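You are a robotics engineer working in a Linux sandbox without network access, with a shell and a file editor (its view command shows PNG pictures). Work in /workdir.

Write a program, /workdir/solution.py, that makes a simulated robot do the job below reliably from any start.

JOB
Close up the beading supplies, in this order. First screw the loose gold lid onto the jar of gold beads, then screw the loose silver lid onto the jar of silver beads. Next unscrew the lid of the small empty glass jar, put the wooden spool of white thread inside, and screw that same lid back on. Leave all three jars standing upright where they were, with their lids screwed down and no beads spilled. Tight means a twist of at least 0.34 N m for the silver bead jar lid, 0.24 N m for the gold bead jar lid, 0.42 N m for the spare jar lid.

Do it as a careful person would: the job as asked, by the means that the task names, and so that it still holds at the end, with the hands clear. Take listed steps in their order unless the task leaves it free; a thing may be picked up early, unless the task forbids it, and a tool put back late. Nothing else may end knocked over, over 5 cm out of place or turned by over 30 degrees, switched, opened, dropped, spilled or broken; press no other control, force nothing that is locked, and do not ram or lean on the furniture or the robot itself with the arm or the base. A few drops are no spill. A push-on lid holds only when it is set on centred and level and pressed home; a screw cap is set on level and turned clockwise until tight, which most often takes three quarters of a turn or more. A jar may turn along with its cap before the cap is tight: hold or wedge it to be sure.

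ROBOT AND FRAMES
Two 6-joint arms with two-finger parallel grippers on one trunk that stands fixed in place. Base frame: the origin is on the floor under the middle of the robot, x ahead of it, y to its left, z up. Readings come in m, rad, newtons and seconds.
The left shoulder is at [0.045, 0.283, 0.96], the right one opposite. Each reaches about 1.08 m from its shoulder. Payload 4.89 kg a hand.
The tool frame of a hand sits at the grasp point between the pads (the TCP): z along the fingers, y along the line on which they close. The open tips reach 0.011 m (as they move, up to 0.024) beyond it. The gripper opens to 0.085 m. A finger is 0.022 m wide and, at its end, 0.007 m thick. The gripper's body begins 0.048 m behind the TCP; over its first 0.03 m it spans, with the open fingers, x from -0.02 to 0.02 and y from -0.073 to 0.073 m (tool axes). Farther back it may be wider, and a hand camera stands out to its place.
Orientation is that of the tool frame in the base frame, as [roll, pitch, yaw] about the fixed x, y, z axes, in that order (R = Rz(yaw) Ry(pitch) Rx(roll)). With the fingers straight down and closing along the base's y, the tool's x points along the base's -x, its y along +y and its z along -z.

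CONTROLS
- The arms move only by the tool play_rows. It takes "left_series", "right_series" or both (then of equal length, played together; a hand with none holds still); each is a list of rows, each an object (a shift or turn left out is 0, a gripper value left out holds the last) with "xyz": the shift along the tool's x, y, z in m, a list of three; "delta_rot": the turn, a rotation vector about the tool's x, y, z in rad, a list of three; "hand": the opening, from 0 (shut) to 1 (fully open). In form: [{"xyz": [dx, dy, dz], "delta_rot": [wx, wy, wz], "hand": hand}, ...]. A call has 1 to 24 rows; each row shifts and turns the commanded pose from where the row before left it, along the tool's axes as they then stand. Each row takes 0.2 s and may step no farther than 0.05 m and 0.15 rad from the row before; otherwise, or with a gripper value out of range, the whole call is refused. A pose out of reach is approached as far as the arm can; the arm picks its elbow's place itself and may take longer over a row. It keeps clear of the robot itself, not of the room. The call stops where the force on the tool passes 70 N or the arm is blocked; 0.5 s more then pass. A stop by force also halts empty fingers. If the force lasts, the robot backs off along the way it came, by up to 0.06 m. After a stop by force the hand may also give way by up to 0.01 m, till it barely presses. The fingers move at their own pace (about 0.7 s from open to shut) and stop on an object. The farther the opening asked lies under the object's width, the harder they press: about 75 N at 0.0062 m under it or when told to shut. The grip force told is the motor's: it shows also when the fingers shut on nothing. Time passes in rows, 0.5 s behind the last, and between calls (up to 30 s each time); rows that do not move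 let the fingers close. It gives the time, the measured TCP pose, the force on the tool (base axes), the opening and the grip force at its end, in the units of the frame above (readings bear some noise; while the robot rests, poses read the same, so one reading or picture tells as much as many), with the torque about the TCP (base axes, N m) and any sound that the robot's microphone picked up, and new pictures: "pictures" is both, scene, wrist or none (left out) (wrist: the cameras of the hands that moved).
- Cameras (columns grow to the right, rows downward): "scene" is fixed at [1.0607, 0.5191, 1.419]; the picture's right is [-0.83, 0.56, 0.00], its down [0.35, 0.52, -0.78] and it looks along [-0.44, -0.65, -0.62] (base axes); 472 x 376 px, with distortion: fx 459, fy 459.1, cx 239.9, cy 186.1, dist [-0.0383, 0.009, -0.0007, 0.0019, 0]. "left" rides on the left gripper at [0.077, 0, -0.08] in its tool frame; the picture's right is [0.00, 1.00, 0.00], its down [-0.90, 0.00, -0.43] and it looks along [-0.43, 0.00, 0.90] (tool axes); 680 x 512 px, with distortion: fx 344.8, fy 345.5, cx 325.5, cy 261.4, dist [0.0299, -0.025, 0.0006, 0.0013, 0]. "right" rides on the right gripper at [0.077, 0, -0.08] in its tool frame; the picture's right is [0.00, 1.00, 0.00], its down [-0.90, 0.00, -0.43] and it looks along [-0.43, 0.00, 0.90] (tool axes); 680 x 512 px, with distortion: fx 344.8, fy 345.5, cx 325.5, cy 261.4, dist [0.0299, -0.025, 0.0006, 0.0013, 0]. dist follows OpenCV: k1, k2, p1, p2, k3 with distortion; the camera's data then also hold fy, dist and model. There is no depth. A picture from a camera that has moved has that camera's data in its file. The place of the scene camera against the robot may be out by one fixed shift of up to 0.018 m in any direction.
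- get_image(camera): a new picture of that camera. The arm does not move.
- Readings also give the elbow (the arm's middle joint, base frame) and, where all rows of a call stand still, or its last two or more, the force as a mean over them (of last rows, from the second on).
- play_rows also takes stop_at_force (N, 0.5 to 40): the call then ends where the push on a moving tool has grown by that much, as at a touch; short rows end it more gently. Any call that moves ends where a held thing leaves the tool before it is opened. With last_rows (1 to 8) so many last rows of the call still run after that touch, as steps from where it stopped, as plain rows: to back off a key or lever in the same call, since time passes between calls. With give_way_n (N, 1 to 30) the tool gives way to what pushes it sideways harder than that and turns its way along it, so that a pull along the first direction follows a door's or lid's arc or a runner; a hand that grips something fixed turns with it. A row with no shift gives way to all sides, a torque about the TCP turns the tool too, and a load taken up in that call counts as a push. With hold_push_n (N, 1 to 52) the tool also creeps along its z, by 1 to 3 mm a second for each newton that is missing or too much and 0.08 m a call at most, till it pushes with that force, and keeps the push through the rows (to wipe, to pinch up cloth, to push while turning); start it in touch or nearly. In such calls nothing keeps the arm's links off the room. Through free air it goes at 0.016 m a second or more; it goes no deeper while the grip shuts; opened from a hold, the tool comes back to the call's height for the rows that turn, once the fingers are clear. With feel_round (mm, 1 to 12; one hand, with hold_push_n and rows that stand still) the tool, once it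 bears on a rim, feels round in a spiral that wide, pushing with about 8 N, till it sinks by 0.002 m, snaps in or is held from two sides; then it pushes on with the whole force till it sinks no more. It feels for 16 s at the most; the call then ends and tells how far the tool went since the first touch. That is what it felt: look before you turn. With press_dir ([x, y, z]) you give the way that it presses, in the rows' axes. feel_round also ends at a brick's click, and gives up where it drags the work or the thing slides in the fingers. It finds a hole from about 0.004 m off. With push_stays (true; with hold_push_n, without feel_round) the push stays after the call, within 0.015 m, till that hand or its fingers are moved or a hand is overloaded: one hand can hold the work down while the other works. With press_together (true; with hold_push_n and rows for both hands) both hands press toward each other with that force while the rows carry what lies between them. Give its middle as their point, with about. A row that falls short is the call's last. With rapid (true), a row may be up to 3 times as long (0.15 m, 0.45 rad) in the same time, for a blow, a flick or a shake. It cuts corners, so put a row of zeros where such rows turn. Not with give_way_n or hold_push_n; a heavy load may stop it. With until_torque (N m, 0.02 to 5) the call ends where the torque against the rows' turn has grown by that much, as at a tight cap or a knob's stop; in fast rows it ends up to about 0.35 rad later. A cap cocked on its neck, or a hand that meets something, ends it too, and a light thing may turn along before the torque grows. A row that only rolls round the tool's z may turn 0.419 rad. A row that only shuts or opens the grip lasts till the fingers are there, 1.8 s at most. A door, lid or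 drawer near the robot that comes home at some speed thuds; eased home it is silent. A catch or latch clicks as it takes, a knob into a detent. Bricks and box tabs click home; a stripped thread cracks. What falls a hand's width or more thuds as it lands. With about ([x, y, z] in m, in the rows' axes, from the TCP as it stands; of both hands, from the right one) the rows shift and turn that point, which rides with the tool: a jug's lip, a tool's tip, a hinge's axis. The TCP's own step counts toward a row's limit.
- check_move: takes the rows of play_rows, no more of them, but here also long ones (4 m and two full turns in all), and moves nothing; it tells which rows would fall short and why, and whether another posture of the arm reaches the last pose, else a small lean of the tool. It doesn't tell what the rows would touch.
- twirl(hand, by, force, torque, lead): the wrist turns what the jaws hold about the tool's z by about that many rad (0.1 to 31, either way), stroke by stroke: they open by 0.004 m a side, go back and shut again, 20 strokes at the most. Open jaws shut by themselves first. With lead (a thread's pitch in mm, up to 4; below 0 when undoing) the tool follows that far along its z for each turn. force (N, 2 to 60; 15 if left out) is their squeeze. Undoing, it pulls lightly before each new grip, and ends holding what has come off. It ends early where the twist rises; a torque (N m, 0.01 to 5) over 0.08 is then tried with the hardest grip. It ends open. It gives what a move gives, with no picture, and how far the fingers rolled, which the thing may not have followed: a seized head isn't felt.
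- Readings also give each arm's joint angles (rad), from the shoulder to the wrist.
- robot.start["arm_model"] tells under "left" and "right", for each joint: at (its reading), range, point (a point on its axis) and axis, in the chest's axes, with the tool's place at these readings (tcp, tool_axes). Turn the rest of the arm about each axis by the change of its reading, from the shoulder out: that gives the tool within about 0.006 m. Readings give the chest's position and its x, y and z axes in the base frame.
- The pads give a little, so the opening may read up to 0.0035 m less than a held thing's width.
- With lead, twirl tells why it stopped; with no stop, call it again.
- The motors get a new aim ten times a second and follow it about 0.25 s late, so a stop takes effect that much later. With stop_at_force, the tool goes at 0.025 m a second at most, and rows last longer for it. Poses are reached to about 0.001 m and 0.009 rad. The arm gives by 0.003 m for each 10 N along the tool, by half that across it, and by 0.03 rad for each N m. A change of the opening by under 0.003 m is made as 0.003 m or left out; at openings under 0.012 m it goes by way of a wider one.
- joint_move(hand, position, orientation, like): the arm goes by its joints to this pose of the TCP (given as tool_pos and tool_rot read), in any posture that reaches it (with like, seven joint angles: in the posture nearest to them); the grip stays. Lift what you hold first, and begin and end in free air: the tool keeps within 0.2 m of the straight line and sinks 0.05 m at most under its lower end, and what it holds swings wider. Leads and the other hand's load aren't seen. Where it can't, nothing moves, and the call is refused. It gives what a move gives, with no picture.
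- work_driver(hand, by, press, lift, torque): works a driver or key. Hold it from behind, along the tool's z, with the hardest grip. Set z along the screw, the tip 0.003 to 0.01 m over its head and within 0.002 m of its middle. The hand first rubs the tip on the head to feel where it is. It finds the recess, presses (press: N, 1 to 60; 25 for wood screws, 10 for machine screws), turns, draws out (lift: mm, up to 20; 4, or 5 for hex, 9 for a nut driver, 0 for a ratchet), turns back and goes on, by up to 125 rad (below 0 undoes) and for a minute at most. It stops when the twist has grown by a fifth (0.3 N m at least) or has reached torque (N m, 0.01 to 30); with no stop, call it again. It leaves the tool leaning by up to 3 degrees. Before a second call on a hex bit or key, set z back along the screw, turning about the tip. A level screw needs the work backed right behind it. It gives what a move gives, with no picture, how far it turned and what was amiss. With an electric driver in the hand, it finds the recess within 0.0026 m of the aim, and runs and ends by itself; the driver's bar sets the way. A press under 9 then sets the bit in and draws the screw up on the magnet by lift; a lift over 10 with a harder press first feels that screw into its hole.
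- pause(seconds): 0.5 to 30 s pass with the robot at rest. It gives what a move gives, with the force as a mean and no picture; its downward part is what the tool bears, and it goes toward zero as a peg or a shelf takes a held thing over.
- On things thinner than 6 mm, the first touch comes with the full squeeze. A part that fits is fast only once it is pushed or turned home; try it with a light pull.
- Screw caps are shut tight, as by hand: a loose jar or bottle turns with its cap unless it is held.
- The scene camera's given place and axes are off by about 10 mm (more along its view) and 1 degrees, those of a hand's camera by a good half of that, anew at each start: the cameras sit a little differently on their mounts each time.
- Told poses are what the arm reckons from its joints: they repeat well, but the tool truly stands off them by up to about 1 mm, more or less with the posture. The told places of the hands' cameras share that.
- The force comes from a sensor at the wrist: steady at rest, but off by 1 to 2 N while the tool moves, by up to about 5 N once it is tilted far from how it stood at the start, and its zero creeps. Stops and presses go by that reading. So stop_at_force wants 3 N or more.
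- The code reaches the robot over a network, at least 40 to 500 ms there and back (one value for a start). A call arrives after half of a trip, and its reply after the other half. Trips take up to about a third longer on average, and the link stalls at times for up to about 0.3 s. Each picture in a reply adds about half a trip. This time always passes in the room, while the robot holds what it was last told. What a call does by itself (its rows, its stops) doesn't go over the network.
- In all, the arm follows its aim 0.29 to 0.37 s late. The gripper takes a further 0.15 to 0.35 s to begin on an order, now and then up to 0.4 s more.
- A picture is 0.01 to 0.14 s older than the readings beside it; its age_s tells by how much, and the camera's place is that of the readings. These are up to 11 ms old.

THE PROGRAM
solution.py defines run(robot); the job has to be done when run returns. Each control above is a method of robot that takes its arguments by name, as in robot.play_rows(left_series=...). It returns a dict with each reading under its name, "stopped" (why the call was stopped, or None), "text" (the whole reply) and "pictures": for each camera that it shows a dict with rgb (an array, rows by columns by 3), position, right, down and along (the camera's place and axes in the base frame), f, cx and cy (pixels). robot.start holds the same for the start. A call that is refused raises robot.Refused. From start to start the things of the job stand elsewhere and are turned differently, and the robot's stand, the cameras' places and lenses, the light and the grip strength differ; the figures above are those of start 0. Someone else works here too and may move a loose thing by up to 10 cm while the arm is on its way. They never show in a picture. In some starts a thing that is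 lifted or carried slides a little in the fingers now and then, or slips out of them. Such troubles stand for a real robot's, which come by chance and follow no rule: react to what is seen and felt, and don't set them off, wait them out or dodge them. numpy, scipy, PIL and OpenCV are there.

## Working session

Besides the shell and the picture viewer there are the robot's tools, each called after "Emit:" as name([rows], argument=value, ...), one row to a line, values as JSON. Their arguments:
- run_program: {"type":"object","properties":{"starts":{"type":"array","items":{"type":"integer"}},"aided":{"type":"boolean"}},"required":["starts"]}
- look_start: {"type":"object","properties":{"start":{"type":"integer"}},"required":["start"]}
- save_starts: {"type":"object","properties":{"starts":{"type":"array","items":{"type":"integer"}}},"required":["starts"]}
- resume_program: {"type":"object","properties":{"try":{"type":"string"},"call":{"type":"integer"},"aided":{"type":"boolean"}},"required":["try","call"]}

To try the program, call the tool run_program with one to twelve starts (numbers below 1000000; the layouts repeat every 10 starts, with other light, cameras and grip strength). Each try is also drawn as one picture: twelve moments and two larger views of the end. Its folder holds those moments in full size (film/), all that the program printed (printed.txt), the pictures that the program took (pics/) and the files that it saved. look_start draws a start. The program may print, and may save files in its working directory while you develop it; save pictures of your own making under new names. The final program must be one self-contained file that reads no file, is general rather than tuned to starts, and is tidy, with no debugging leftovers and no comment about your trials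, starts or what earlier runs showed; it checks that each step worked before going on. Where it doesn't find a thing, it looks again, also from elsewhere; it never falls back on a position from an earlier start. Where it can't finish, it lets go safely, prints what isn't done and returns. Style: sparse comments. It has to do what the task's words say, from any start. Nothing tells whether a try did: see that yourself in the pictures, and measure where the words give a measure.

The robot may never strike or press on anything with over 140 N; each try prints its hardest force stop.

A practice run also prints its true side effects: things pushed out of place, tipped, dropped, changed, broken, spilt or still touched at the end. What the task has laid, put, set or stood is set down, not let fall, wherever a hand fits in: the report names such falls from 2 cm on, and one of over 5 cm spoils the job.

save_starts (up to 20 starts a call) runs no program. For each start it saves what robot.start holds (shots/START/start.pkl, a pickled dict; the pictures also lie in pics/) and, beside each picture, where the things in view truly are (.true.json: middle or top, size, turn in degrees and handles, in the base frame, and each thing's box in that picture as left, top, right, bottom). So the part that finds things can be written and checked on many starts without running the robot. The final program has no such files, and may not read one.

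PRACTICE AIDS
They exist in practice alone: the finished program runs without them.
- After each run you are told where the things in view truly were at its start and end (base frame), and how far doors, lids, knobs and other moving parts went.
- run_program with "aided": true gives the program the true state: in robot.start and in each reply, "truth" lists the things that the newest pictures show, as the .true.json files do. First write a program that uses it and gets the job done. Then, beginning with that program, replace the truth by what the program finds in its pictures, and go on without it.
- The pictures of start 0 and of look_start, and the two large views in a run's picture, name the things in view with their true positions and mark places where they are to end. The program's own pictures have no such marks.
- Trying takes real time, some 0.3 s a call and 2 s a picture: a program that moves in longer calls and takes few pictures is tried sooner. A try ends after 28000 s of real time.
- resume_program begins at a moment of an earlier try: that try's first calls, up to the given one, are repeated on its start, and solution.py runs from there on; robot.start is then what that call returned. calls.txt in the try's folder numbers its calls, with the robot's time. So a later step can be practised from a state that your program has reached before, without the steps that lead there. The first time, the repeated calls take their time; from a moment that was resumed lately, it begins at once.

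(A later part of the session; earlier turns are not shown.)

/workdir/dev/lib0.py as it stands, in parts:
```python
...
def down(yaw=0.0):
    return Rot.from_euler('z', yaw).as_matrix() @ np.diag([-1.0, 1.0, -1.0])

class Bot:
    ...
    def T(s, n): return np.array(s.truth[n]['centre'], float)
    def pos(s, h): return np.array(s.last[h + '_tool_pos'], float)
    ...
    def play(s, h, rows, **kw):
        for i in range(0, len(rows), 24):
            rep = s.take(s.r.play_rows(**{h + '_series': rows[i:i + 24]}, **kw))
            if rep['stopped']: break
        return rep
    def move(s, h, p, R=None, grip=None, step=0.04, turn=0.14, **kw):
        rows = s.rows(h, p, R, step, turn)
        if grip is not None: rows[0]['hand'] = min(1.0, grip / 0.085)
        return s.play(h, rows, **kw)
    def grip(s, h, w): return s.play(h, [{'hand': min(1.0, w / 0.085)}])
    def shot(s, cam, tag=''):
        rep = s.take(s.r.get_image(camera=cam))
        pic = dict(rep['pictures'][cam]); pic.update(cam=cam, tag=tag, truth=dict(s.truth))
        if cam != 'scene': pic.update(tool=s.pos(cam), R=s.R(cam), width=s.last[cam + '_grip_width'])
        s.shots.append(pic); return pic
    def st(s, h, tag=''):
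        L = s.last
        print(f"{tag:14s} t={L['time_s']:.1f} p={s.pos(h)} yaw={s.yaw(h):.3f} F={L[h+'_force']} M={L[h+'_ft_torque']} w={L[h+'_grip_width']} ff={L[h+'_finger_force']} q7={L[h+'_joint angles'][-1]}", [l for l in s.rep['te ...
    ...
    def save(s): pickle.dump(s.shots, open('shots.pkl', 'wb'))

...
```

View /workdir/m.png

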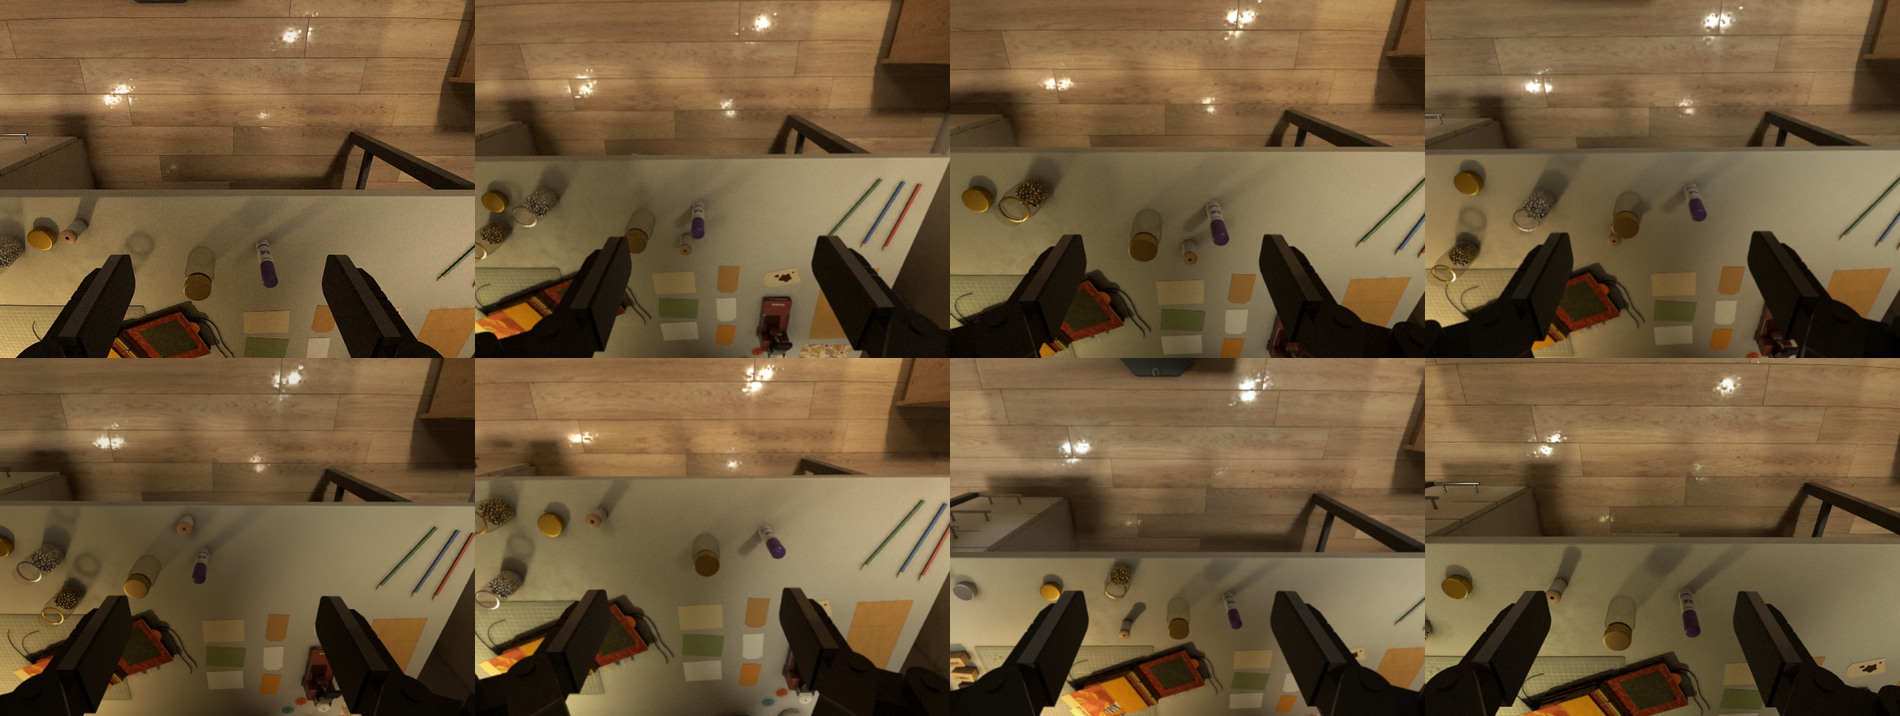

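```bash
cd /workdir/dev; cat > e6.py <<'E'
SIDE = {'left': 1, 'right': -1}
def bearing(h, p): return math.atan2(p[1] - 0.42 * SIDE[h], p[0] - 0.06)
def dist(h, p): return math.hypot(p[1] - 0.42 * SIDE[h], p[0] - 0.06)
def park(b, h): 
    p = b.pos(h); b.move(h, [p[0], p[1], max(p[2], 0.95)]); b.move(h, [0.55, 0.45 * SIDE[h], 1.05], down(0))
def best_yaw(b, h, name, p):
    others = [b.T(n)[:2] for n in b.truth if n != name and ('jar' in n or 'glue' in n or 'spool' in n) and b.truth[n]['foot_top_z'][1] > 0.78]
    def sc(y):
        R = down(y); pts = [p[:2] + (R @ v)[:2] for v in ([0.08, 0, 0], [0, 0.055, 0], [0, -0.055, 0])]
        return min(0.07, min(np.linalg.norm(q - o) for q in pts for o in others)) - 0.001 * abs(y)
    return max(np.arange(-2.0, 2.01, 0.25), key=sc)
def run(robot):
    b = Bot(robot)
    for yl, yr in ((0.45, -0.05), (0.25, -0.25), (0.05, -0.48)):
        if yl > 0.4: b.move('left', [0.735, yl, 1.03], down(0)); b.move('right', [0.735, yr, 1.03], down(0))
        else: b.move('right', [0.735, yr, 1.03], down(0)); b.move('left', [0.735, yl, 1.03], down(0))
        b.shot('left', 'survey'); b.shot('right', 'survey')
    park(b, 'left')
    for h, cal in (('right', 'gold bead jar lid'), ('left', 'spare jar lid')):
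        for yaw, off, z in ((0, (0, 0), 0.9), (1.7, (0, 0), 0.9), (-1.7, (0, 0), 0.9), (-1.2, (-0.05, 0.1), 0.97), (0, (0.05, 0.0), 1.0), (1.2, (-0.05, -0.1), 0.97)):
            p = b.T(cal); R = down(bearing(h, p) + yaw)
            b.move(h, np.array([p[0], p[1], z]) + R @ [*off, 0], R); b.shot(h, 'cal:' + cal)
        b.move(h, b.pos(h), down(0))
        for n in ('gold bead jar', 'silver bead jar', 'silver bead jar lid', 'gold bead jar lid', 'thread spool'):
            p = b.T(n)
            if min(SIDE, key=lambda a: dist(a, p)) != h: continue
            if dist(h, p) > 0.88:
                p[:2] -= 0.04 * np.array([math.cos(bearing(h, p)), math.sin(bearing(h, p))])
            yaw = best_yaw(b, h, n, p)
            b.move(h, [p[0], p[1], 0.91], down(yaw / 2)); b.move(h, [p[0], p[1], 0.90], down(yaw), grip=0.065 if 'spool' not in n else 0.046); b.shot(h, 'hover:' + n)
            if n.endswith('jar'): continue
            if np.linalg.norm(b.T(n) - p) > 0.005:
                print('MOVED', n, p, b.T(n)); p = b.T(n); b.move(h, b.pos(h), down(0)); yaw = best_yaw(b, h, n, p); b.move(h, [p[0], p[1], 0.90], down(yaw))
            z = 0.7745 if 'lid' in n else 0.8105
            b.move(h, [p[0], p[1], z + 0.035]); b.shot(h, 'low:' + n)
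            if np.linalg.norm(b.T(n) - p) > 0.005:
                print('MOVED low', n, p, b.T(n)); b.move(h, [p[0], p[1], 0.92]); b.move(h, b.pos(h), down(0)); continue
            b.move(h, [p[0], p[1], z], step=0.02); b.grip(h, 0.040 if 'lid' in n else 0.023); b.shot(h, 'grip:' + n)
            rel0 = b.R(h).T @ (b.T(n) - b.pos(h))
            lost = False
            for k, q in enumerate(([p[0], p[1], 0.91], [0.74, p[1] + 0.12 * SIDE[h], 0.91], [p[0], p[1], 0.91])):
                b.move(h, q); txt = b.rep['stopped']
                b.shot(h, 'held:' + n); rel = b.R(h).T @ (b.T(n) - b.pos(h))
                if txt or np.linalg.norm(rel - rel0) > 0.0015 or b.truth[n]['tilt'] > 2:
                    print('SLIP', n, k, rel0, rel, b.truth[n], txt); b.st(h)
                if b.last[h + '_grip_width'] < (0.043 if 'lid' in n else 0.026): lost = True; break
            if not lost:
                b.move(h, [p[0], p[1], z + 0.012]); b.move(h, [p[0], p[1], z - 0.003], stop_at_force=4, step=0.003)
            b.grip(h, 0.065 if 'lid' in n else 0.046); q = b.pos(h); b.move(h, [q[0], q[1], 0.92]); b.move(h, b.pos(h), down(0))
            if lost: b.shot(h, 'lost:' + n); print('after', b.truth[n])
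        b.grip(h, 0.085); park(b, h)
    b.save()
E
cat lib0.py e6.py > ../solution.py
```

```text
(no output)
```

Emit:
run_program(starts=[21,22,23,24,25,26,27,28], aided=true)

```text
start 21: the program ran to its end; ended at 145 s after 109 calls; force stops 0; side effects: none; picture: runs/007_start21/film.png
truly, at the start (base frame, m): gold bead jar middle [0.858, 0.019, 0.791], turned 137.0 degrees; silver bead jar middle [0.776, -0.171, 0.791], turned -156.0 degrees; spare jar middle [0.8, 0.203, 0.791], turned -90.0 degrees; thread spool middle [0.723, -0.021, 0.771], turned 102.0 degrees; spare jar lid middle [0.8, 0.203, 0.829], turned -90.0 degrees; glue stick middle [0.77, 0.323, 0.798], turned -90.0 degrees; silver bead jar lid middle [0.75, -0.297, 0.757], turned -90.0 degrees; gold bead jar lid middle [0.75, -0.097, 0.757], turned -90.0 degrees
truly, at the end (base frame, m): gold bead jar middle [0.858, 0.019, 0.791], turned 137.0 degrees; silver bead jar middle [0.776, -0.171, 0.791], turned -156.0 degrees; spare jar middle [0.8, 0.203, 0.791], turned -90.0 degrees; thread spool middle [0.723, -0.021, 0.771], turned 102.0 degrees; glue stick middle [0.77, 0.323, 0.798], turned -90.0 degrees; silver bead jar lid middle [0.751, -0.297, 0.757], turned -90.0 degrees; spare jar lid middle [0.8, 0.203, 0.829], turned -90.0 degrees
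truly, parts that move: red album page turns from 0 (shut) to 180 (open) degrees: 180.5 at the start, 180.5 to 180.5 on the way, 180.5 at the end; album cover turns from 0 (shut) to 180 (open) degrees: 180.5 at the start, 180.5 to 180.5 on the way, 180.5 at the end; embosser crank turns from 0 (shut) to 1800 (open) degrees: 0 at the start, 0 to 0 on the way, 0 at the end; striped album page turns from 0 (shut) to 180 (open) degrees: -0 at the start, -0 to -0 on the way, -0 at the end; olive album page turns from 0 (shut) to 180 (open) degrees: -0 at the start, -0 to -0 on the way, -0 at the end; brown album page turns from 0 (shut) to 180 (open) degrees: -0 at the start, -0 to -0 on the way, -0 at the end; embosser pressure plate turns from 0 (shut) to 105 (open) degrees: -0 at the start, -0 to -0 on the way, -0 at the end; embosser bed slides from 0 (shut) to 188 (open) mm: 0 at the start, 0 to 0 on the way, 0 at the end
SLIP gold bead jar lid 2 [-0.0003 -0.0005  0.0164] [-0.     -0.0002  0.0142] {'name': 'gold bead jar lid', 'centre': [0.75, -0.097, 0.895], 'size': [0.046, 0.046, 0.015], 'yaw': -86.0, 'tilt': 0, 'foot_top_z': [0.887, 0.902]} None
               t=78.3 p=[ 0.7501 -0.0968  0.9092] yaw=-0.500 F=[-0.7, -0.9, 1.5] M=[0.11, -0.11, 0.0] w=0.0452 ff=47.6 q7=0.761 []

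start 22: the program ran to its end; ended at 149 s after 109 calls; force stops 0; side effects: none; picture: runs/007_start22/film.png
truly, at the start (base frame, m): gold bead jar middle [0.701, -0.047, 0.791], turned 55.0 degrees; silver bead jar middle [0.702, -0.493, 0.791], turned 173.0 degrees; spare jar middle [0.8, 0.083, 0.791], turned -90.0 degrees; thread spool middle [0.856, -0.048, 0.771], turned -75.0 degrees; spare jar lid middle [0.8, 0.083, 0.829], turned -90.0 degrees; glue stick middle [0.77, 0.203, 0.798], turned -90.0 degrees; gold bead jar lid middle [0.75, -0.217, 0.757], turned -90.0 degrees; silver bead jar lid middle [0.75, -0.417, 0.757], turned -90.0 degrees
truly, at the end (base frame, m): gold bead jar middle [0.701, -0.047, 0.791], turned 55.0 degrees; silver bead jar middle [0.702, -0.493, 0.791], turned 173.0 degrees; spare jar middle [0.8, 0.083, 0.791], turned -90.0 degrees; thread spool middle [0.856, -0.048, 0.771], turned -75.0 degrees; silver bead jar lid middle [0.75, -0.418, 0.757], turned -87.0 degrees; glue stick middle [0.77, 0.203, 0.798], turned -90.0 degrees; gold bead jar lid middle [0.75, -0.217, 0.757], turned -90.0 degrees
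truly, parts that move: red album page turns from 0 (shut) to 180 (open) degrees: 180.5 at the start, 180.5 to 180.5 on the way, 180.5 at the end; album cover turns from 0 (shut) to 180 (open) degrees: 180.5 at the start, 180.5 to 180.5 on the way, 180.5 at the end; embosser crank turns from 0 (shut) to 1800 (open) degrees: 0 at the start, 0 to 0 on the way, 0 at the end; striped album page turns from 0 (shut) to 180 (open) degrees: -0 at the start, -0 to -0 on the way, -0 at the end; olive album page turns from 0 (shut) to 180 (open) degrees: -0 at the start, -0 to -0 on the way, -0 at the end; brown album page turns from 0 (shut) to 180 (open) degrees: -0 at the start, -0 to -0 on the way, -0 at the end; embosser bed slides from 0 (shut) to 188 (open) mm: 0 at the start, 0 to 0 on the way, 0 at the end; embosser pressure plate turns from 0 (shut) to 105 (open) degrees: -0 at the start, -0 to -0 on the way, -0 at the end
SLIP silver bead jar lid 1 [ 0.0001 -0.0002  0.0169] [-0.0005  0.      0.0139] {'name': 'silver bead jar lid', 'centre': [0.741, -0.538, 0.896], 'size': [0.046, 0.046, 0.015], 'yaw': -87.0, 'tilt': 1, 'foot_top_z': [0.888, 0.904]} None
               t=61.8 p=[ 0.7409 -0.5375  0.9099] yaw=-1.502 F=[-0.5, 0.1, 0.4] M=[0.0, -0.04, 0.01] w=0.0452 ff=34.4 q7=1.133 []
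SLIP silver bead jar lid 2 [ 0.0001 -0.0002  0.0169] [0.0003 0.0005 0.0137] {'name': 'silver bead jar lid', 'centre': [0.75, -0.416, 0.896], 'size': [0.046, 0.046, 0.015], 'yaw': -87.0, 'tilt': 1, 'foot_top_z': [0.889, 0.904]} None
               t=63.5 p=[ 0.7495 -0.4164  0.9097] yaw=-1.500 F=[-0.1, -0.4, -0.1] M=[0.11, -0.01, 0.0] w=0.0452 ff=35.1 q7=1.309 []

start 23: the program ran to its end; ended at 138 s after 109 calls; force stops 0; side effects: none; picture: runs/007_start23/film.png
truly, at the start (base frame, m): gold bead jar middle [0.828, -0.037, 0.791], turned 16.0 degrees; silver bead jar middle [0.749, 0.09, 0.791], turned 50.0 degrees; spare jar middle [0.8, 0.289, 0.791], turned -90.0 degrees; thread spool middle [0.854, 0.38, 0.771], turned 40.0 degrees; glue stick middle [0.77, 0.409, 0.798], turned -90.0 degrees; spare jar lid middle [0.8, 0.289, 0.829], turned -90.0 degrees; silver bead jar lid middle [0.75, -0.211, 0.757], turned -90.0 degrees; gold bead jar lid middle [0.75, -0.011, 0.757], turned -90.0 degrees; colored pencil middle [0.785, 0.734, 0.753], turned -117.0 degrees
truly, at the end (base frame, m): gold bead jar middle [0.828, -0.037, 0.791], turned 16.0 degrees; silver bead jar middle [0.749, 0.09, 0.791], turned 50.0 degrees; spare jar middle [0.8, 0.289, 0.791], turned -90.0 degrees; thread spool middle [0.855, 0.379, 0.771], turned 39.0 degrees; glue stick middle [0.77, 0.409, 0.798], turned -90.0 degrees; spare jar lid middle [0.8, 0.289, 0.829], turned -90.0 degrees; silver bead jar lid middle [0.75, -0.211, 0.757], turned -90.0 degrees
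truly, parts that move: red album page turns from 0 (shut) to 180 (open) degrees: 180.5 at the start, 180.5 to 180.5 on the way, 180.5 at the end; album cover turns from 0 (shut) to 180 (open) degrees: 180.5 at the start, 180.5 to 180.5 on the way, 180.5 at the end; embosser crank turns from 0 (shut) to 1800 (open) degrees: 0 at the start, 0 to 0 on the way, 0 at the end; striped album page turns from 0 (shut) to 180 (open) degrees: -0 at the start, -0 to -0 on the way, -0 at the end; olive album page turns from 0 (shut) to 180 (open) degrees: -0 at the start, -0 to -0 on the way, -0 at the end; brown album page turns from 0 (shut) to 180 (open) degrees: -0 at the start, -0 to -0 on the way, -0 at the end; hole punch lever turns from 0 (shut) to 22 (open) degrees: -0 at the start, -0 to -0 on the way, -0 at the end

start 24: the program ran to its end; ended at 134 s after 109 calls; force stops 0; side effects: none; picture: runs/007_start24/film.png
truly, at the start (base frame, m): gold bead jar middle [0.859, 0.104, 0.791], turned -5.0 degrees; silver bead jar middle [0.845, -0.114, 0.791], turned 12.0 degrees; spare jar middle [0.8, 0.208, 0.791], turned -90.0 degrees; thread spool middle [0.897, 0.265, 0.771], turned -28.0 degrees; glue stick middle [0.77, 0.328, 0.798], turned -90.0 degrees; spare jar lid middle [0.8, 0.208, 0.829], turned -90.0 degrees; gold bead jar lid middle [0.75, -0.092, 0.757], turned -90.0 degrees; silver bead jar lid middle [0.75, -0.292, 0.757], turned -90.0 degrees
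truly, at the end (base frame, m): gold bead jar middle [0.859, 0.104, 0.791], turned -5.0 degrees; silver bead jar middle [0.845, -0.114, 0.791], turned 12.0 degrees; spare jar middle [0.8, 0.208, 0.791], turned -90.0 degrees; thread spool middle [0.896, 0.265, 0.771], turned -28.0 degrees; glue stick middle [0.77, 0.328, 0.798], turned -90.0 degrees; silver bead jar lid middle [0.749, -0.291, 0.757], turned -90.0 degrees; spare jar lid middle [0.8, 0.208, 0.829], turned -90.0 degrees
truly, parts that move: red album page turns from 0 (shut) to 180 (open) degrees: 180.5 at the start, 180.5 to 180.5 on the way, 180.5 at the end; album cover turns from 0 (shut) to 180 (open) degrees: 180.5 at the start, 180.5 to 180.5 on the way, 180.5 at the end; striped album page turns from 0 (shut) to 180 (open) degrees: -0 at the start, -0 to -0 on the way, -0 at the end; olive album page turns from 0 (shut) to 180 (open) degrees: -0 at the start, -0 to -0 on the way, -0 at the end; brown album page turns from 0 (shut) to 180 (open) degrees: -0 at the start, -0 to -0 on the way, -0 at the end

start 25: the program ran to its end; ended at 147 s after 109 calls; force stops 0; side effects: none; picture: runs/007_start25/film.png
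truly, at the start (base frame, m): gold bead jar middle [0.734, 0.088, 0.791], turned 44.0 degrees; silver bead jar middle [0.793, -0.358, 0.791], turned 147.0 degrees; spare jar middle [0.8, 0.283, 0.791], turned -90.0 degrees; thread spool middle [0.859, 0.361, 0.771], turned 89.0 degrees; spare jar lid middle [0.8, 0.283, 0.829], turned -90.0 degrees; glue stick middle [0.77, 0.403, 0.798], turned -90.0 degrees; gold bead jar lid middle [0.75, -0.017, 0.757], turned -90.0 degrees; silver bead jar lid middle [0.75, -0.217, 0.757], turned -90.0 degrees
truly, at the end (base frame, m): gold bead jar middle [0.734, 0.088, 0.791], turned 44.0 degrees; silver bead jar middle [0.793, -0.358, 0.791], turned 147.0 degrees; spare jar middle [0.8, 0.283, 0.791], turned -90.0 degrees; thread spool middle [0.86, 0.36, 0.771], turned 89.0 degrees; glue stick middle [0.77, 0.403, 0.798], turned -90.0 degrees; spare jar lid middle [0.8, 0.283, 0.829], turned -90.0 degrees; silver bead jar lid middle [0.75, -0.216, 0.757], turned -90.0 degrees
truly, parts that move: red album page turns from 0 (shut) to 180 (open) degrees: 180.5 at the start, 180.5 to 180.5 on the way, 180.5 at the end; album cover turns from 0 (shut) to 180 (open) degrees: 180.5 at the start, 180.5 to 180.5 on the way, 180.5 at the end; embosser crank turns from 0 (shut) to 1800 (open) degrees: 0 at the start, 0 to 0 on the way, 0 at the end; striped album page turns from 0 (shut) to 180 (open) degrees: -0 at the start, -0 to -0 on the way, -0 at the end; olive album page turns from 0 (shut) to 180 (open) degrees: -0 at the start, -0 to -0 on the way, -0 at the end; brown album page turns from 0 (shut) to 180 (open) degrees: -0 at the start, -0 to -0 on the way, -0 at the end; embosser pressure plate turns from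 0 (shut) to 105 (open) degrees: -0 at the start, -0 to -0 on the way, -0 at the end

start 26: the program ran to its end; ended at 139 s after 108 calls; force stops 0; side effects: none; picture: runs/007_start26/film.png
truly, at the start (base frame, m): gold bead jar middle [0.891, -0.199, 0.791], turned 161.0 degrees; silver bead jar middle [0.857, -0.4, 0.791], turned -14.0 degrees; spare jar middle [0.8, 0.018, 0.791], turned -90.0 degrees; thread spool middle [0.747, -0.095, 0.771], turned 125.0 degrees; silver bead jar lid middle [0.75, -0.482, 0.757], turned -90.0 degrees; glue stick middle [0.77, 0.138, 0.798], turned -90.0 degrees; spare jar lid middle [0.8, 0.018, 0.829], turned -90.0 degrees; gold bead jar lid middle [0.75, -0.282, 0.757], turned -90.0 degrees
truly, at the end (base frame, m): gold bead jar middle [0.891, -0.199, 0.791], turned 161.0 degrees; silver bead jar middle [0.857, -0.4, 0.791], turned -14.0 degrees; spare jar middle [0.8, 0.018, 0.791], turned -90.0 degrees; thread spool middle [0.747, -0.094, 0.771], turned 124.0 degrees; silver bead jar lid middle [0.747, -0.477, 0.757], turned -21.0 degrees; gold bead jar lid middle [0.75, -0.282, 0.757], turned -81.0 degrees
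truly, parts that move: red album page turns from 0 (shut) to 180 (open) degrees: 180.5 at the start, 180.5 to 180.5 on the way, 180.5 at the end; album cover turns from 0 (shut) to 180 (open) degrees: 180.5 at the start, 180.5 to 180.5 on the way, 180.5 at the end; embosser crank turns from 0 (shut) to 1800 (open) degrees: 0 at the start, 0 to 0 on the way, 0 at the end; striped album page turns from 0 (shut) to 180 (open) degrees: -0 at the start, -0 to -0 on the way, -0 at the end; olive album page turns from 0 (shut) to 180 (open) degrees: -0 at the start, -0 to -0 on the way, -0 at the end; brown album page turns from 0 (shut) to 180 (open) degrees: -0 at the start, -0 to -0 on the way, -0 at the end; embosser pressure plate turns from 0 (shut) to 105 (open) degrees: -0 at the start, -0 to -0 on the way, -0 at the end; embosser bed slides from 0 (shut) to 188 (open) mm: 0 at the start, 0 to 0 on the way, 0 at the end
SLIP silver bead jar lid 2 [-0.0005  0.0006  0.0168] [0.003  0.0067 0.1521] {'name': 'silver bead jar lid', 'centre': [0.747, -0.477, 0.758], 'size': [0.046, 0.046, 0.015], 'yaw': -24.0, 'tilt': 178, 'foot_top_z': [0.75, 0.767]} stopped in row 4 (right hand): the held thing left the tool; the commanded pose is now the measured one
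               t=59.9 p=[ 0.7503 -0.4824  0.9101] yaw=-0.000 F=[0.0, -0.2, -0.5] M=[0.06, -0.01, 0.01] w=0.04 ff=0.0 q7=-0.281 []
after {'name': 'silver bead jar lid', 'centre': [0.747, -0.477, 0.757], 'size': [0.046, 0.046, 0.015], 'yaw': -21.0, 'tilt': 180, 'foot_top_z': [0.75, 0.765]}

start 27: the program ran to its end; ended at 137 s after 109 calls; force stops 0; side effects: none; picture: runs/007_start27/film.png
truly, at the start (base frame, m): gold bead jar middle [0.837, -0.115, 0.791], turned 42.0 degrees; silver bead jar middle [0.714, 0.076, 0.791], turned -165.0 degrees; spare jar middle [0.719, 0.25, 0.791], turned -90.0 degrees; thread spool middle [0.781, 0.22, 0.771], turned -120.0 degrees; spare jar lid middle [0.719, 0.25, 0.829], turned -90.0 degrees; glue stick middle [0.689, 0.37, 0.798], turned -90.0 degrees; silver bead jar lid middle [0.669, -0.25, 0.757], turned -90.0 degrees; gold bead jar lid middle [0.669, -0.05, 0.757], turned -90.0 degrees
truly, at the end (base frame, m): gold bead jar middle [0.837, -0.115, 0.791], turned 42.0 degrees; silver bead jar middle [0.714, 0.076, 0.791], turned -165.0 degrees; spare jar middle [0.719, 0.25, 0.791], turned -90.0 degrees; thread spool middle [0.782, 0.22, 0.771], turned -127.0 degrees; glue stick middle [0.689, 0.37, 0.798], turned -90.0 degrees; spare jar lid middle [0.719, 0.25, 0.829], turned -90.0 degrees; silver bead jar lid middle [0.67, -0.25, 0.757], turned -79.0 degrees
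truly, parts that move: red album page turns from 0 (shut) to 180 (open) degrees: 180.5 at the start, 180.5 to 180.5 on the way, 180.5 at the end; striped album page turns from 0 (shut) to 180 (open) degrees: -0 at the start, -0 to -0 on the way, -0 at the end; album cover turns from 0 (shut) to 180 (open) degrees: 180.5 at the start, 180.5 to 180.5 on the way, 180.5 at the end; embosser crank turns from 0 (shut) to 1800 (open) degrees: 0 at the start, 0 to 0 on the way, 0 at the end; embosser pressure plate turns from 0 (shut) to 105 (open) degrees: -0 at the start, -0 to -0 on the way, -0 at the end; embosser bed slides from 0 (shut) to 188 (open) mm: 0 at the start, 0 to 0 on the way, 0 at the end; olive album page turns from 0 (shut) to 180 (open) degrees: -0 at the start, -0 to -0 on the way, -0 at the end; brown album page turns from 0 (shut) to 180 (open) degrees: -0 at the start, -0 to -0 on the way, -0 at the end
SLIP thread spool 1 [-0.0003 -0.0008  0.0398] [-0.0011 -0.0004  0.0386] {'name': 'thread spool', 'centre': [0.74, 0.341, 0.871], 'size': [0.028, 0.028, 0.043], 'yaw': -127.0, 'tilt': 0, 'foot_top_z': [0.849, 0.892]} None
               t=120.8 p=[0.74   0.3399 0.9096] yaw=1.999 F=[0.2, -0.2, 0.0] M=[0.05, 0.02, 0.0] w=0.0275 ff=42.1 q7=1.918 []

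start 28: the program ran to its end; ended at 147 s after 97 calls; force stops 0; side effects: none; picture: runs/007_start28/film.png
truly, at the start (base frame, m): gold bead jar middle [0.883, -0.01, 0.791], turned 131.0 degrees; silver bead jar middle [0.774, -0.02, 0.791], turned 162.0 degrees; spare jar middle [0.8, 0.183, 0.791], turned -90.0 degrees; thread spool middle [0.696, 0.274, 0.771], turned -154.0 degrees; spare jar lid middle [0.8, 0.183, 0.829], turned -90.0 degrees; glue stick middle [0.77, 0.303, 0.798], turned -90.0 degrees; gold bead jar lid middle [0.75, -0.117, 0.757], turned -90.0 degrees; silver bead jar lid middle [0.75, -0.317, 0.757], turned -90.0 degrees
truly, at the end (base frame, m): gold bead jar middle [0.883, -0.01, 0.791], turned 131.0 degrees; silver bead jar middle [0.774, -0.02, 0.791], turned 162.0 degrees; spare jar middle [0.8, 0.183, 0.791], turned -90.0 degrees; thread spool middle [0.732, 0.2, 0.771], turned -154.0 degrees; glue stick middle [0.77, 0.303, 0.798], turned -90.0 degrees; silver bead jar lid middle [0.751, -0.317, 0.757], turned -90.0 degrees; spare jar lid middle [0.8, 0.183, 0.829], turned -90.0 degrees
truly, parts that move: red album page turns from 0 (shut) to 180 (open) degrees: 180.5 at the start, 180.5 to 180.5 on the way, 180.5 at the end; album cover turns from 0 (shut) to 180 (open) degrees: 180.5 at the start, 180.5 to 180.5 on the way, 180.5 at the end; striped album page turns from 0 (shut) to 180 (open) degrees: -0 at the start, -0 to -0 on the way, -0 at the end; embosser crank turns from 0 (shut) to 1800 (open) degrees: 0 at the start, 0 to 0 on the way, 0 at the end; olive album page turns from 0 (shut) to 180 (open) degrees: -0 at the start, -0 to -0 on the way, -0 at the end; brown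 album page turns from 0 (shut) to 180 (open) degrees: -0 at the start, -0 to -0 on the way, -0 at the end; embosser bed slides from 0 (shut) to 188 (open) mm: 0 at the start, 0 to 0 on the way, 0 at the end
MOVED low thread spool [0.696 0.274 0.771] [0.723 0.219 0.771]
```

```bash
cd /workdir/dev; cat > data.py <<'E'
import pickle,glob,numpy as np,cv2
def load(pat):
    out={}
    for f in sorted(glob.glob(f'/workdir/runs/{pat}/shots.pkl')):
        out[f.split('/')[-2]]=pickle.load(open(f,'rb'))
    return out
def proj(p,X):
    d=np.asarray(X,float)-p['position']; z=d@p['along']; x=d@p['right']/z; y=d@p['down']/z
    return np.array([p['cx']+p['f']*x,p['cy']+p['fy']*y]),z
def crop(p,X,half,size=200):
    uv,z=proj(p,X); s=p['f']*half/z*2/size
    M=np.array([[s,0,uv[0]-s*size/2],[0,s,uv[1]-s*size/2]])
    return cv2.warpAffine(p['rgb'],M,(size,size),flags=cv2.INTER_CUBIC|cv2.WARP_INVERSE_MAP)
def sheet(rows,f='/workdir/m.png'):
    w=max(len(r) for r in rows); z=np.zeros_like(rows[0][0])
    cv2.imwrite(f,np.vstack([np.hstack(list(r)+[z]*(w-len(r))) for r in rows])[...,::-1])
E
python3 - <<'E'
from data import *
D=load('007*')
rows=[]
for tag,n,half in (('hover:silver bead jar lid','silver bead jar lid',.04),('low:silver bead jar lid','silver bead jar lid',.04),('held:silver bead jar lid','silver bead jar lid',.04),('hover:silver bead jar','silver bead jar',.055),('hover:gold bead jar','gold bead jar',.055),('cal:spare jar lid','spare jar lid',.05),('hover:thread spool','thread spool',.035)):
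    rows.append([crop(p,p['truth'][n]['centre']+np.array([0,0,0.015 if n.endswith('jar') else 0]),half,210) for S in D.values() for p in [x for x in S if x['tag']==tag][:1]])
p=[x for x in D['007_start26'] if x['tag'].startswith('lost')][0]
rows[0].append(crop(p,p['truth']['silver bead jar lid']['centre'],.04,210))
sheet(rows)
E
```

```text
(no output)
```

View /workdir/m.png

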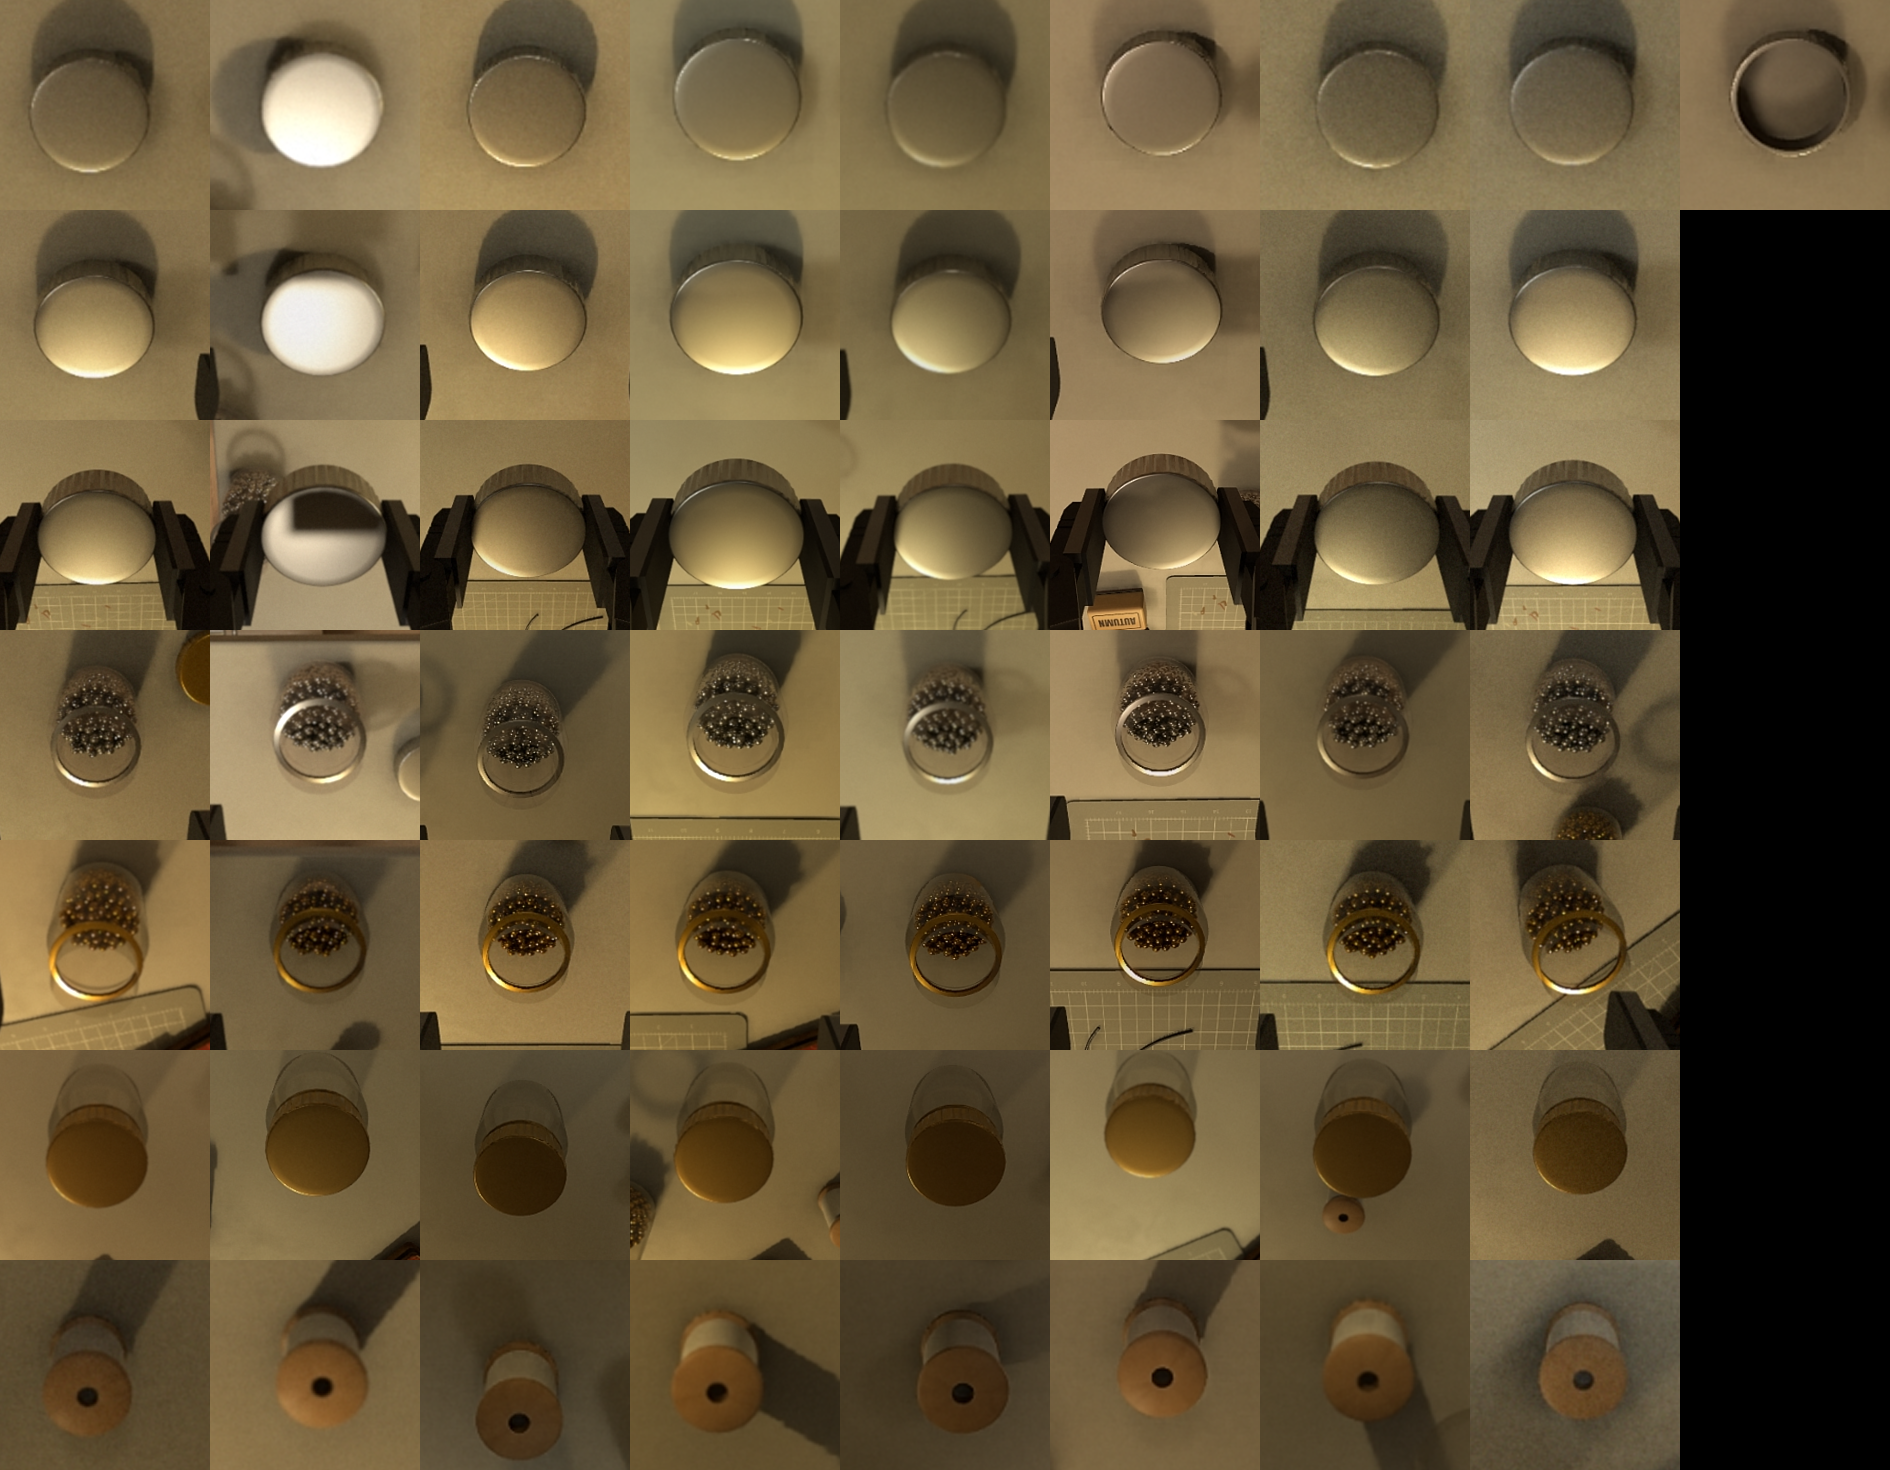

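```bash
cd /workdir/dev; cat > see0.py <<'E'
import math
import cv2, numpy as np
from scipy.ndimage import gaussian_filter, gaussian_filter1d, map_coordinates
from scipy.optimize import least_squares
from scipy.spatial.transform import Rotation as Rot
np.set_printoptions(precision=4, suppress=True, linewidth=200)
TONES = np.array([[0.3, 0.5, 0.2], [0.8, 0.0, -0.8], [1.6, -1.6, 0.0]], np.float32)

class View:
    def __init__(self, pic, fix=np.zeros(6)):
        self.pic = pic
        smooth = cv2.GaussianBlur(np.asarray(pic['rgb'], np.float32), (0, 0), 0.6)
        self.tones = np.log(smooth + 12) @ TONES.T
        self.correct(fix)
    def correct(self, fix):
        pic = self.pic
        axes = np.column_stack([pic['right'], pic['down'], pic['along']]).astype(float)
        self.eye = np.asarray(pic['position'], float) + axes @ fix[:3]
        self.axes = axes @ Rot.from_rotvec(fix[3:6]).as_matrix()
        self.zoom = 1 + (fix[6] if len(fix) > 6 else 0)
    def project(self, points):
        pic = self.pic
        local = (points - self.eye) @ self.axes
        depth = np.maximum(local[..., 2], 1e-3)
        x, y = np.clip(local[..., 0] / depth, -1.5, 1.5), np.clip(local[..., 1] / depth, -1.5, 1.5)
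        k1, k2, p1, p2, k3 = pic.get('dist', np.zeros(5))
        rr = x * x + y * y
        gain = 1 + rr * (k1 + rr * (k2 + rr * k3))
        u = x * gain + 2 * p1 * x * y + p2 * (rr + 2 * x * x)
        v = y * gain + p1 * (rr + 2 * y * y) + 2 * p2 * x * y
        return np.stack([pic['cx'] + self.zoom * pic['f'] * u, pic['cy'] + self.zoom * pic.get('fy', pic['f']) * v], -1)
    def sample(self, points):
        uv = self.project(points).astype(np.float32)
        rows, cols = self.tones.shape[:2]
        inside = (uv[..., 0] > 1) & (uv[..., 0] < cols - 2) & (uv[..., 1] > 1) & (uv[..., 1] < rows - 2)
        return cv2.remap(self.tones, uv, None, cv2.INTER_LINEAR, borderMode=cv2.BORDER_REPLICATE), inside
    def onto(self, point, z):
        return self.eye + (point - self.eye) * (z - self.eye[2]) / (point[2] - self.eye[2])

ANG = np.linspace(0, 2 * np.pi, 120, endpoint=False)
DIRS = np.column_stack([np.cos(ANG), np.sin(ANG), 0 * ANG])
def fit_circle(view, centre, radius, band=0.0, play=(0.002, 0.002)):
    centre = np.array(centre, float); step = 0.0002
    span = np.arange(-45, 46) * step
    for shift, grow in (play, (0.0005, min(play[1], 0.0005))):
        tones, inside = view.sample(centre + DIRS[:, None] * (radius + span)[None, :, None])
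        tones = gaussian_filter1d(tones, 1.0, axis=0, mode='wrap')
        if band:
            n = round(band / step)
            t = gaussian_filter1d(tones, 2.5, axis=1)
            a, b = t - np.roll(t, n, 1), t - np.roll(t, -n, 1)
            edge = np.sqrt(np.maximum((a * b).sum(-1), 0)); edge[:, :n] = edge[:, -n:] = 0
        else:
            edge = np.linalg.norm(gaussian_filter1d(tones, 1.5, axis=1, order=1), axis=-1) * 8
        edge = edge * inside
        edge = edge / (edge[:, 25:-25].max(1, keepdims=True) + 0.05)
        s, g = np.linspace(-shift, shift, 15), np.linspace(-grow, grow, 15 if grow else 1)
        trial = np.stack(np.meshgrid(s, s, g, indexing='ij'), -1).reshape(-1, 3)
        at = (trial[:, :2] @ DIRS[:, :2].T + trial[:, 2:]) / step + 45
        i = at.astype(int); f = at - i; k = np.arange(len(ANG))
        score = (edge[k, i] * (1 - f) + edge[k, i + 1] * f).mean(1)
        best = trial[score.argmax()]
        centre[:2] += best[:2]; radius += best[2]
    return centre, radius, score.max()

def edge_field(view, origin, shape, step):
    ix, iy = np.meshgrid(np.arange(shape[0]), np.arange(shape[1]), indexing='ij')
    pts = np.asarray(origin) + np.stack([ix * step, iy * step, 0 * ix], -1)
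    tones, inside = view.sample(pts)
    t = cv2.GaussianBlur(tones, (0, 0), 0.7)
    gx = cv2.Sobel(t, -1, 0, 1, scale=1 / 8); gy = cv2.Sobel(t, -1, 1, 0, scale=1 / 8)
    power = (gx * gx + gy * gy).sum(-1)
    norm = inside / (power + 0.018 ** 2)
    return ((gx * gx - gy * gy).sum(-1) * norm).astype(np.float32), ((2 * gx * gy).sum(-1) * norm).astype(np.float32), pts
def circle_score(field, radii, step):
    n = int(max(radii) / step) + 3
    x, y = np.meshgrid(np.arange(-n, n + 1), np.arange(-n, n + 1), indexing='ij')
    w = sum(np.exp(-0.5 * ((np.hypot(x, y) - r / step) / 0.7) ** 2) for r in radii); w /= w.sum()
    a = 2 * np.arctan2(y, x)
    return cv2.filter2D(field[0], -1, w * np.cos(a), borderType=cv2.BORDER_CONSTANT) + cv2.filter2D(field[1], -1, w * np.sin(a), borderType=cv2.BORDER_CONSTANT)
def near(view, guess, r, reach=0.025, scales=(0.9, 0.925, 0.95, 0.975, 1, 1.025, 1.05, 1.075, 1.1)):
    n = int((reach + r * 1.2) / 0.001)
    F = edge_field(view, np.asarray(guess) - [n * 0.001, n * 0.001, 0], (2 * n + 1, 2 * n + 1), 0.001)
    S = np.array([circle_score(F, [r * s], 0.001) for s in scales])
    k, i, j = np.unravel_index(S.argmax(), S.shape)
    return F[2][i, j], r * scales[k], S.max()
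def calibrate(views, target, r, zoom=False):
    obs = []
    for v in views:
        v.correct(np.zeros(6)); c, rr, s = near(v, target, r); c, rr, s2 = fit_circle(v, c, rr)
        obs.append((v.project(c), np.linalg.norm(c - v.eye) * r / rr))
    def res(x):
        out = []
        p = np.array([x[0], x[1], target[2]])
        for v, (uv, rng) in zip(views, obs):
            v.correct(x[2:]); d = np.linalg.norm(p - v.eye)
            out += list((v.project(p) - uv) * d / 345 / 0.0003) + [(d / v.zoom / rng - 1) / 0.015]
        return np.r_[out, x[2:5] / 0.008, x[5:8] / 0.012, x[8:] / 0.01]
    sol = least_squares(res, np.r_[target[:2], np.zeros(7 if zoom else 6)], x_scale=0.01, loss='soft_l1')
    return sol.x, res(sol.x)[:3 * len(views)].reshape(-1, 3)
E
cat > t.py <<'E'
from see0 import *
from data import *
D=load('007*'); FIX={}
for k,S in D.items():
    for h,n,z in (('right','gold bead jar lid',0.7645),('left','spare jar lid',0.8358)):
        P=[p for p in S if p['tag']=='cal:'+n]; T=np.array(P[0]['truth'][n]['centre']); T[2]=z
        x,r=calibrate([View(p) for p in P],T,0.0225)
        x2,r2=calibrate([View(p) for p in P],T,0.0225,True)
        FIX[k,h]=x[2:]
        print(k[-2:],h[0],'err',np.round(1000*(x[:2]-T[:2]),1),'fix',np.round(1000*x[2:],1),'rms mm',np.round(0.3*np.sqrt((r[:,:2]**2).mean()),2),'rng%',np.round(1.5*r[:,2],1),'zoom',np.round(x2[8],4),np.round(0.3*np.sqrt((r2[:,:2]**2).mean()),2))
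pickle.dump(FIX,open('fix.pkl','wb'))
p=S[10]; print(p['R'].T@(p['position']-p['tool']), S[11]['R'].T@(S[11]['position']-S[11]['tool']))
E
time python3 t.py
```

```text
21 r err [-0.2  0.6] fix [  2.1  -5.   -6.7 -18.   16.9   7.8] rms mm 0.12 rng% [-0.5  1.5  1.5  1.5  3.3  1.2] zoom -0.0011 0.12
21 l err [-0.8  0.2] fix [ 2.3 -1.1  3.4  3.9  9.   4.2] rms mm 0.04 rng% [-0.3  0.3  0.4  0.3  0.3  0.6] zoom 0.0005 0.04
22 r err [-1.  -0.5] fix [ -2.5  -2.2  -1.6 -15.1  -0.3  -1. ] rms mm 0.08 rng% [-0.5 -0.9  0.1  0.1  2.7 -1. ] zoom 0.001 0.08
22 l err [ 0.1 -1. ] fix [-3.4  5.   8.4 -0.7 11.1  1.6] rms mm 0.11 rng% [ 0.8 -0.1  0.2  0.2  0.3  0.2] zoom -0.0 0.11
23 r err [-0.9 -0.2] fix [-1.9  0.9 -8.1  5.3  3.5  5.7] rms mm 0.06 rng% [-1.5  0.8  0.7  0.8 -4.   1.4] zoom -0.004 0.06
23 l err [-0.9  0.1] fix [ 1.  -7.  -9.7 10.4  9.6 -2. ] rms mm 0.1 rng% [-0.2  0.1  0.5  0.2  0.1  1.3] zoom -0.0016 0.1
24 r err [-0.1  0. ] fix [ 1.2  1.3  7.6 -8.  -6.6 -5.6] rms mm 0.09 rng% [ 1.6  1.3  1.5  1.6 -1.5  1.5] zoom -0.0001 0.09
24 l err [-0.2  0.5] fix [5.2 0.  1.  0.2 3.5 3. ] rms mm 0.06 rng% [-0.  -0.   0.1  0.   0.1  0.4] zoom 0.0005 0.06
25 r err [-1.2 -0.1] fix [ -5.2  -4.6  -5.2 -22.3  17.9   3. ] rms mm 0.33 rng% [-1.4  1.3 -0.2 -0.5  3.7 -0.7] zoom -0.0003 0.33
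25 l err [-0.6 -0.2] fix [-4.2 -1.9  0.7 -1.6 -5.5 -0.5] rms mm 0.08 rng% [-1.  -0.  -0.   0.  -0.1  1.5] zoom 0.0023 0.08
26 r err [-0.3  0.8] fix [ -1.8  -1.7  -7.8 -29.1   0.    3.7] rms mm 0.12 rng% [-1.2 -1.3 -0.3 -0.3  4.2 -1.4] zoom 0.0001 0.12
26 l err [-1.1  0.3] fix [  3.    9.9 -16.1  -1.8  -3.   -0.2] rms mm 0.12 rng% [ 0.5 -0.9  0.6 -0.3 -0.3 -1.3] zoom -0.0025 0.12
27 r err [-1.   0.8] fix [-3.6  2.1  0.8 11.  -1.2  0.5] rms mm 0.26 rng% [-1.   1.3  0.6  0.9 -1.7  1.8] zoom -0.0012 0.26
27 l err [-0.9 -0.9] fix [ 1.1  1.1  0.1 -5.1 -3.5  3.2] rms mm 0.07 rng% [-0.4 -0.4 -0.1 -0.  -0.1  1.1] zoom 0.0019 0.07
28 r err [-0.8 -0.1] fix [ 0.3  1.2  2.  -1.1  2.3  6.9] rms mm 0.06 rng% [-0.6 -0.3  0.   0.  -1.7  1.9] zoom 0.0012 0.06
28 l err [ 0.2 -1.1] fix [-2.8  3.1 -8.2 -2.8 -2.9  1. ] rms mm 0.08 rng% [-0.1 -0.4  0.  -0.3 -0.   0.4] zoom -0.0006 0.08
[ 0.0775 -0.0004 -0.0798] [ 0.0773  0.0002 -0.0797]
real	0m15.744s
user	0m26.482s
sys	0m2.211s
```

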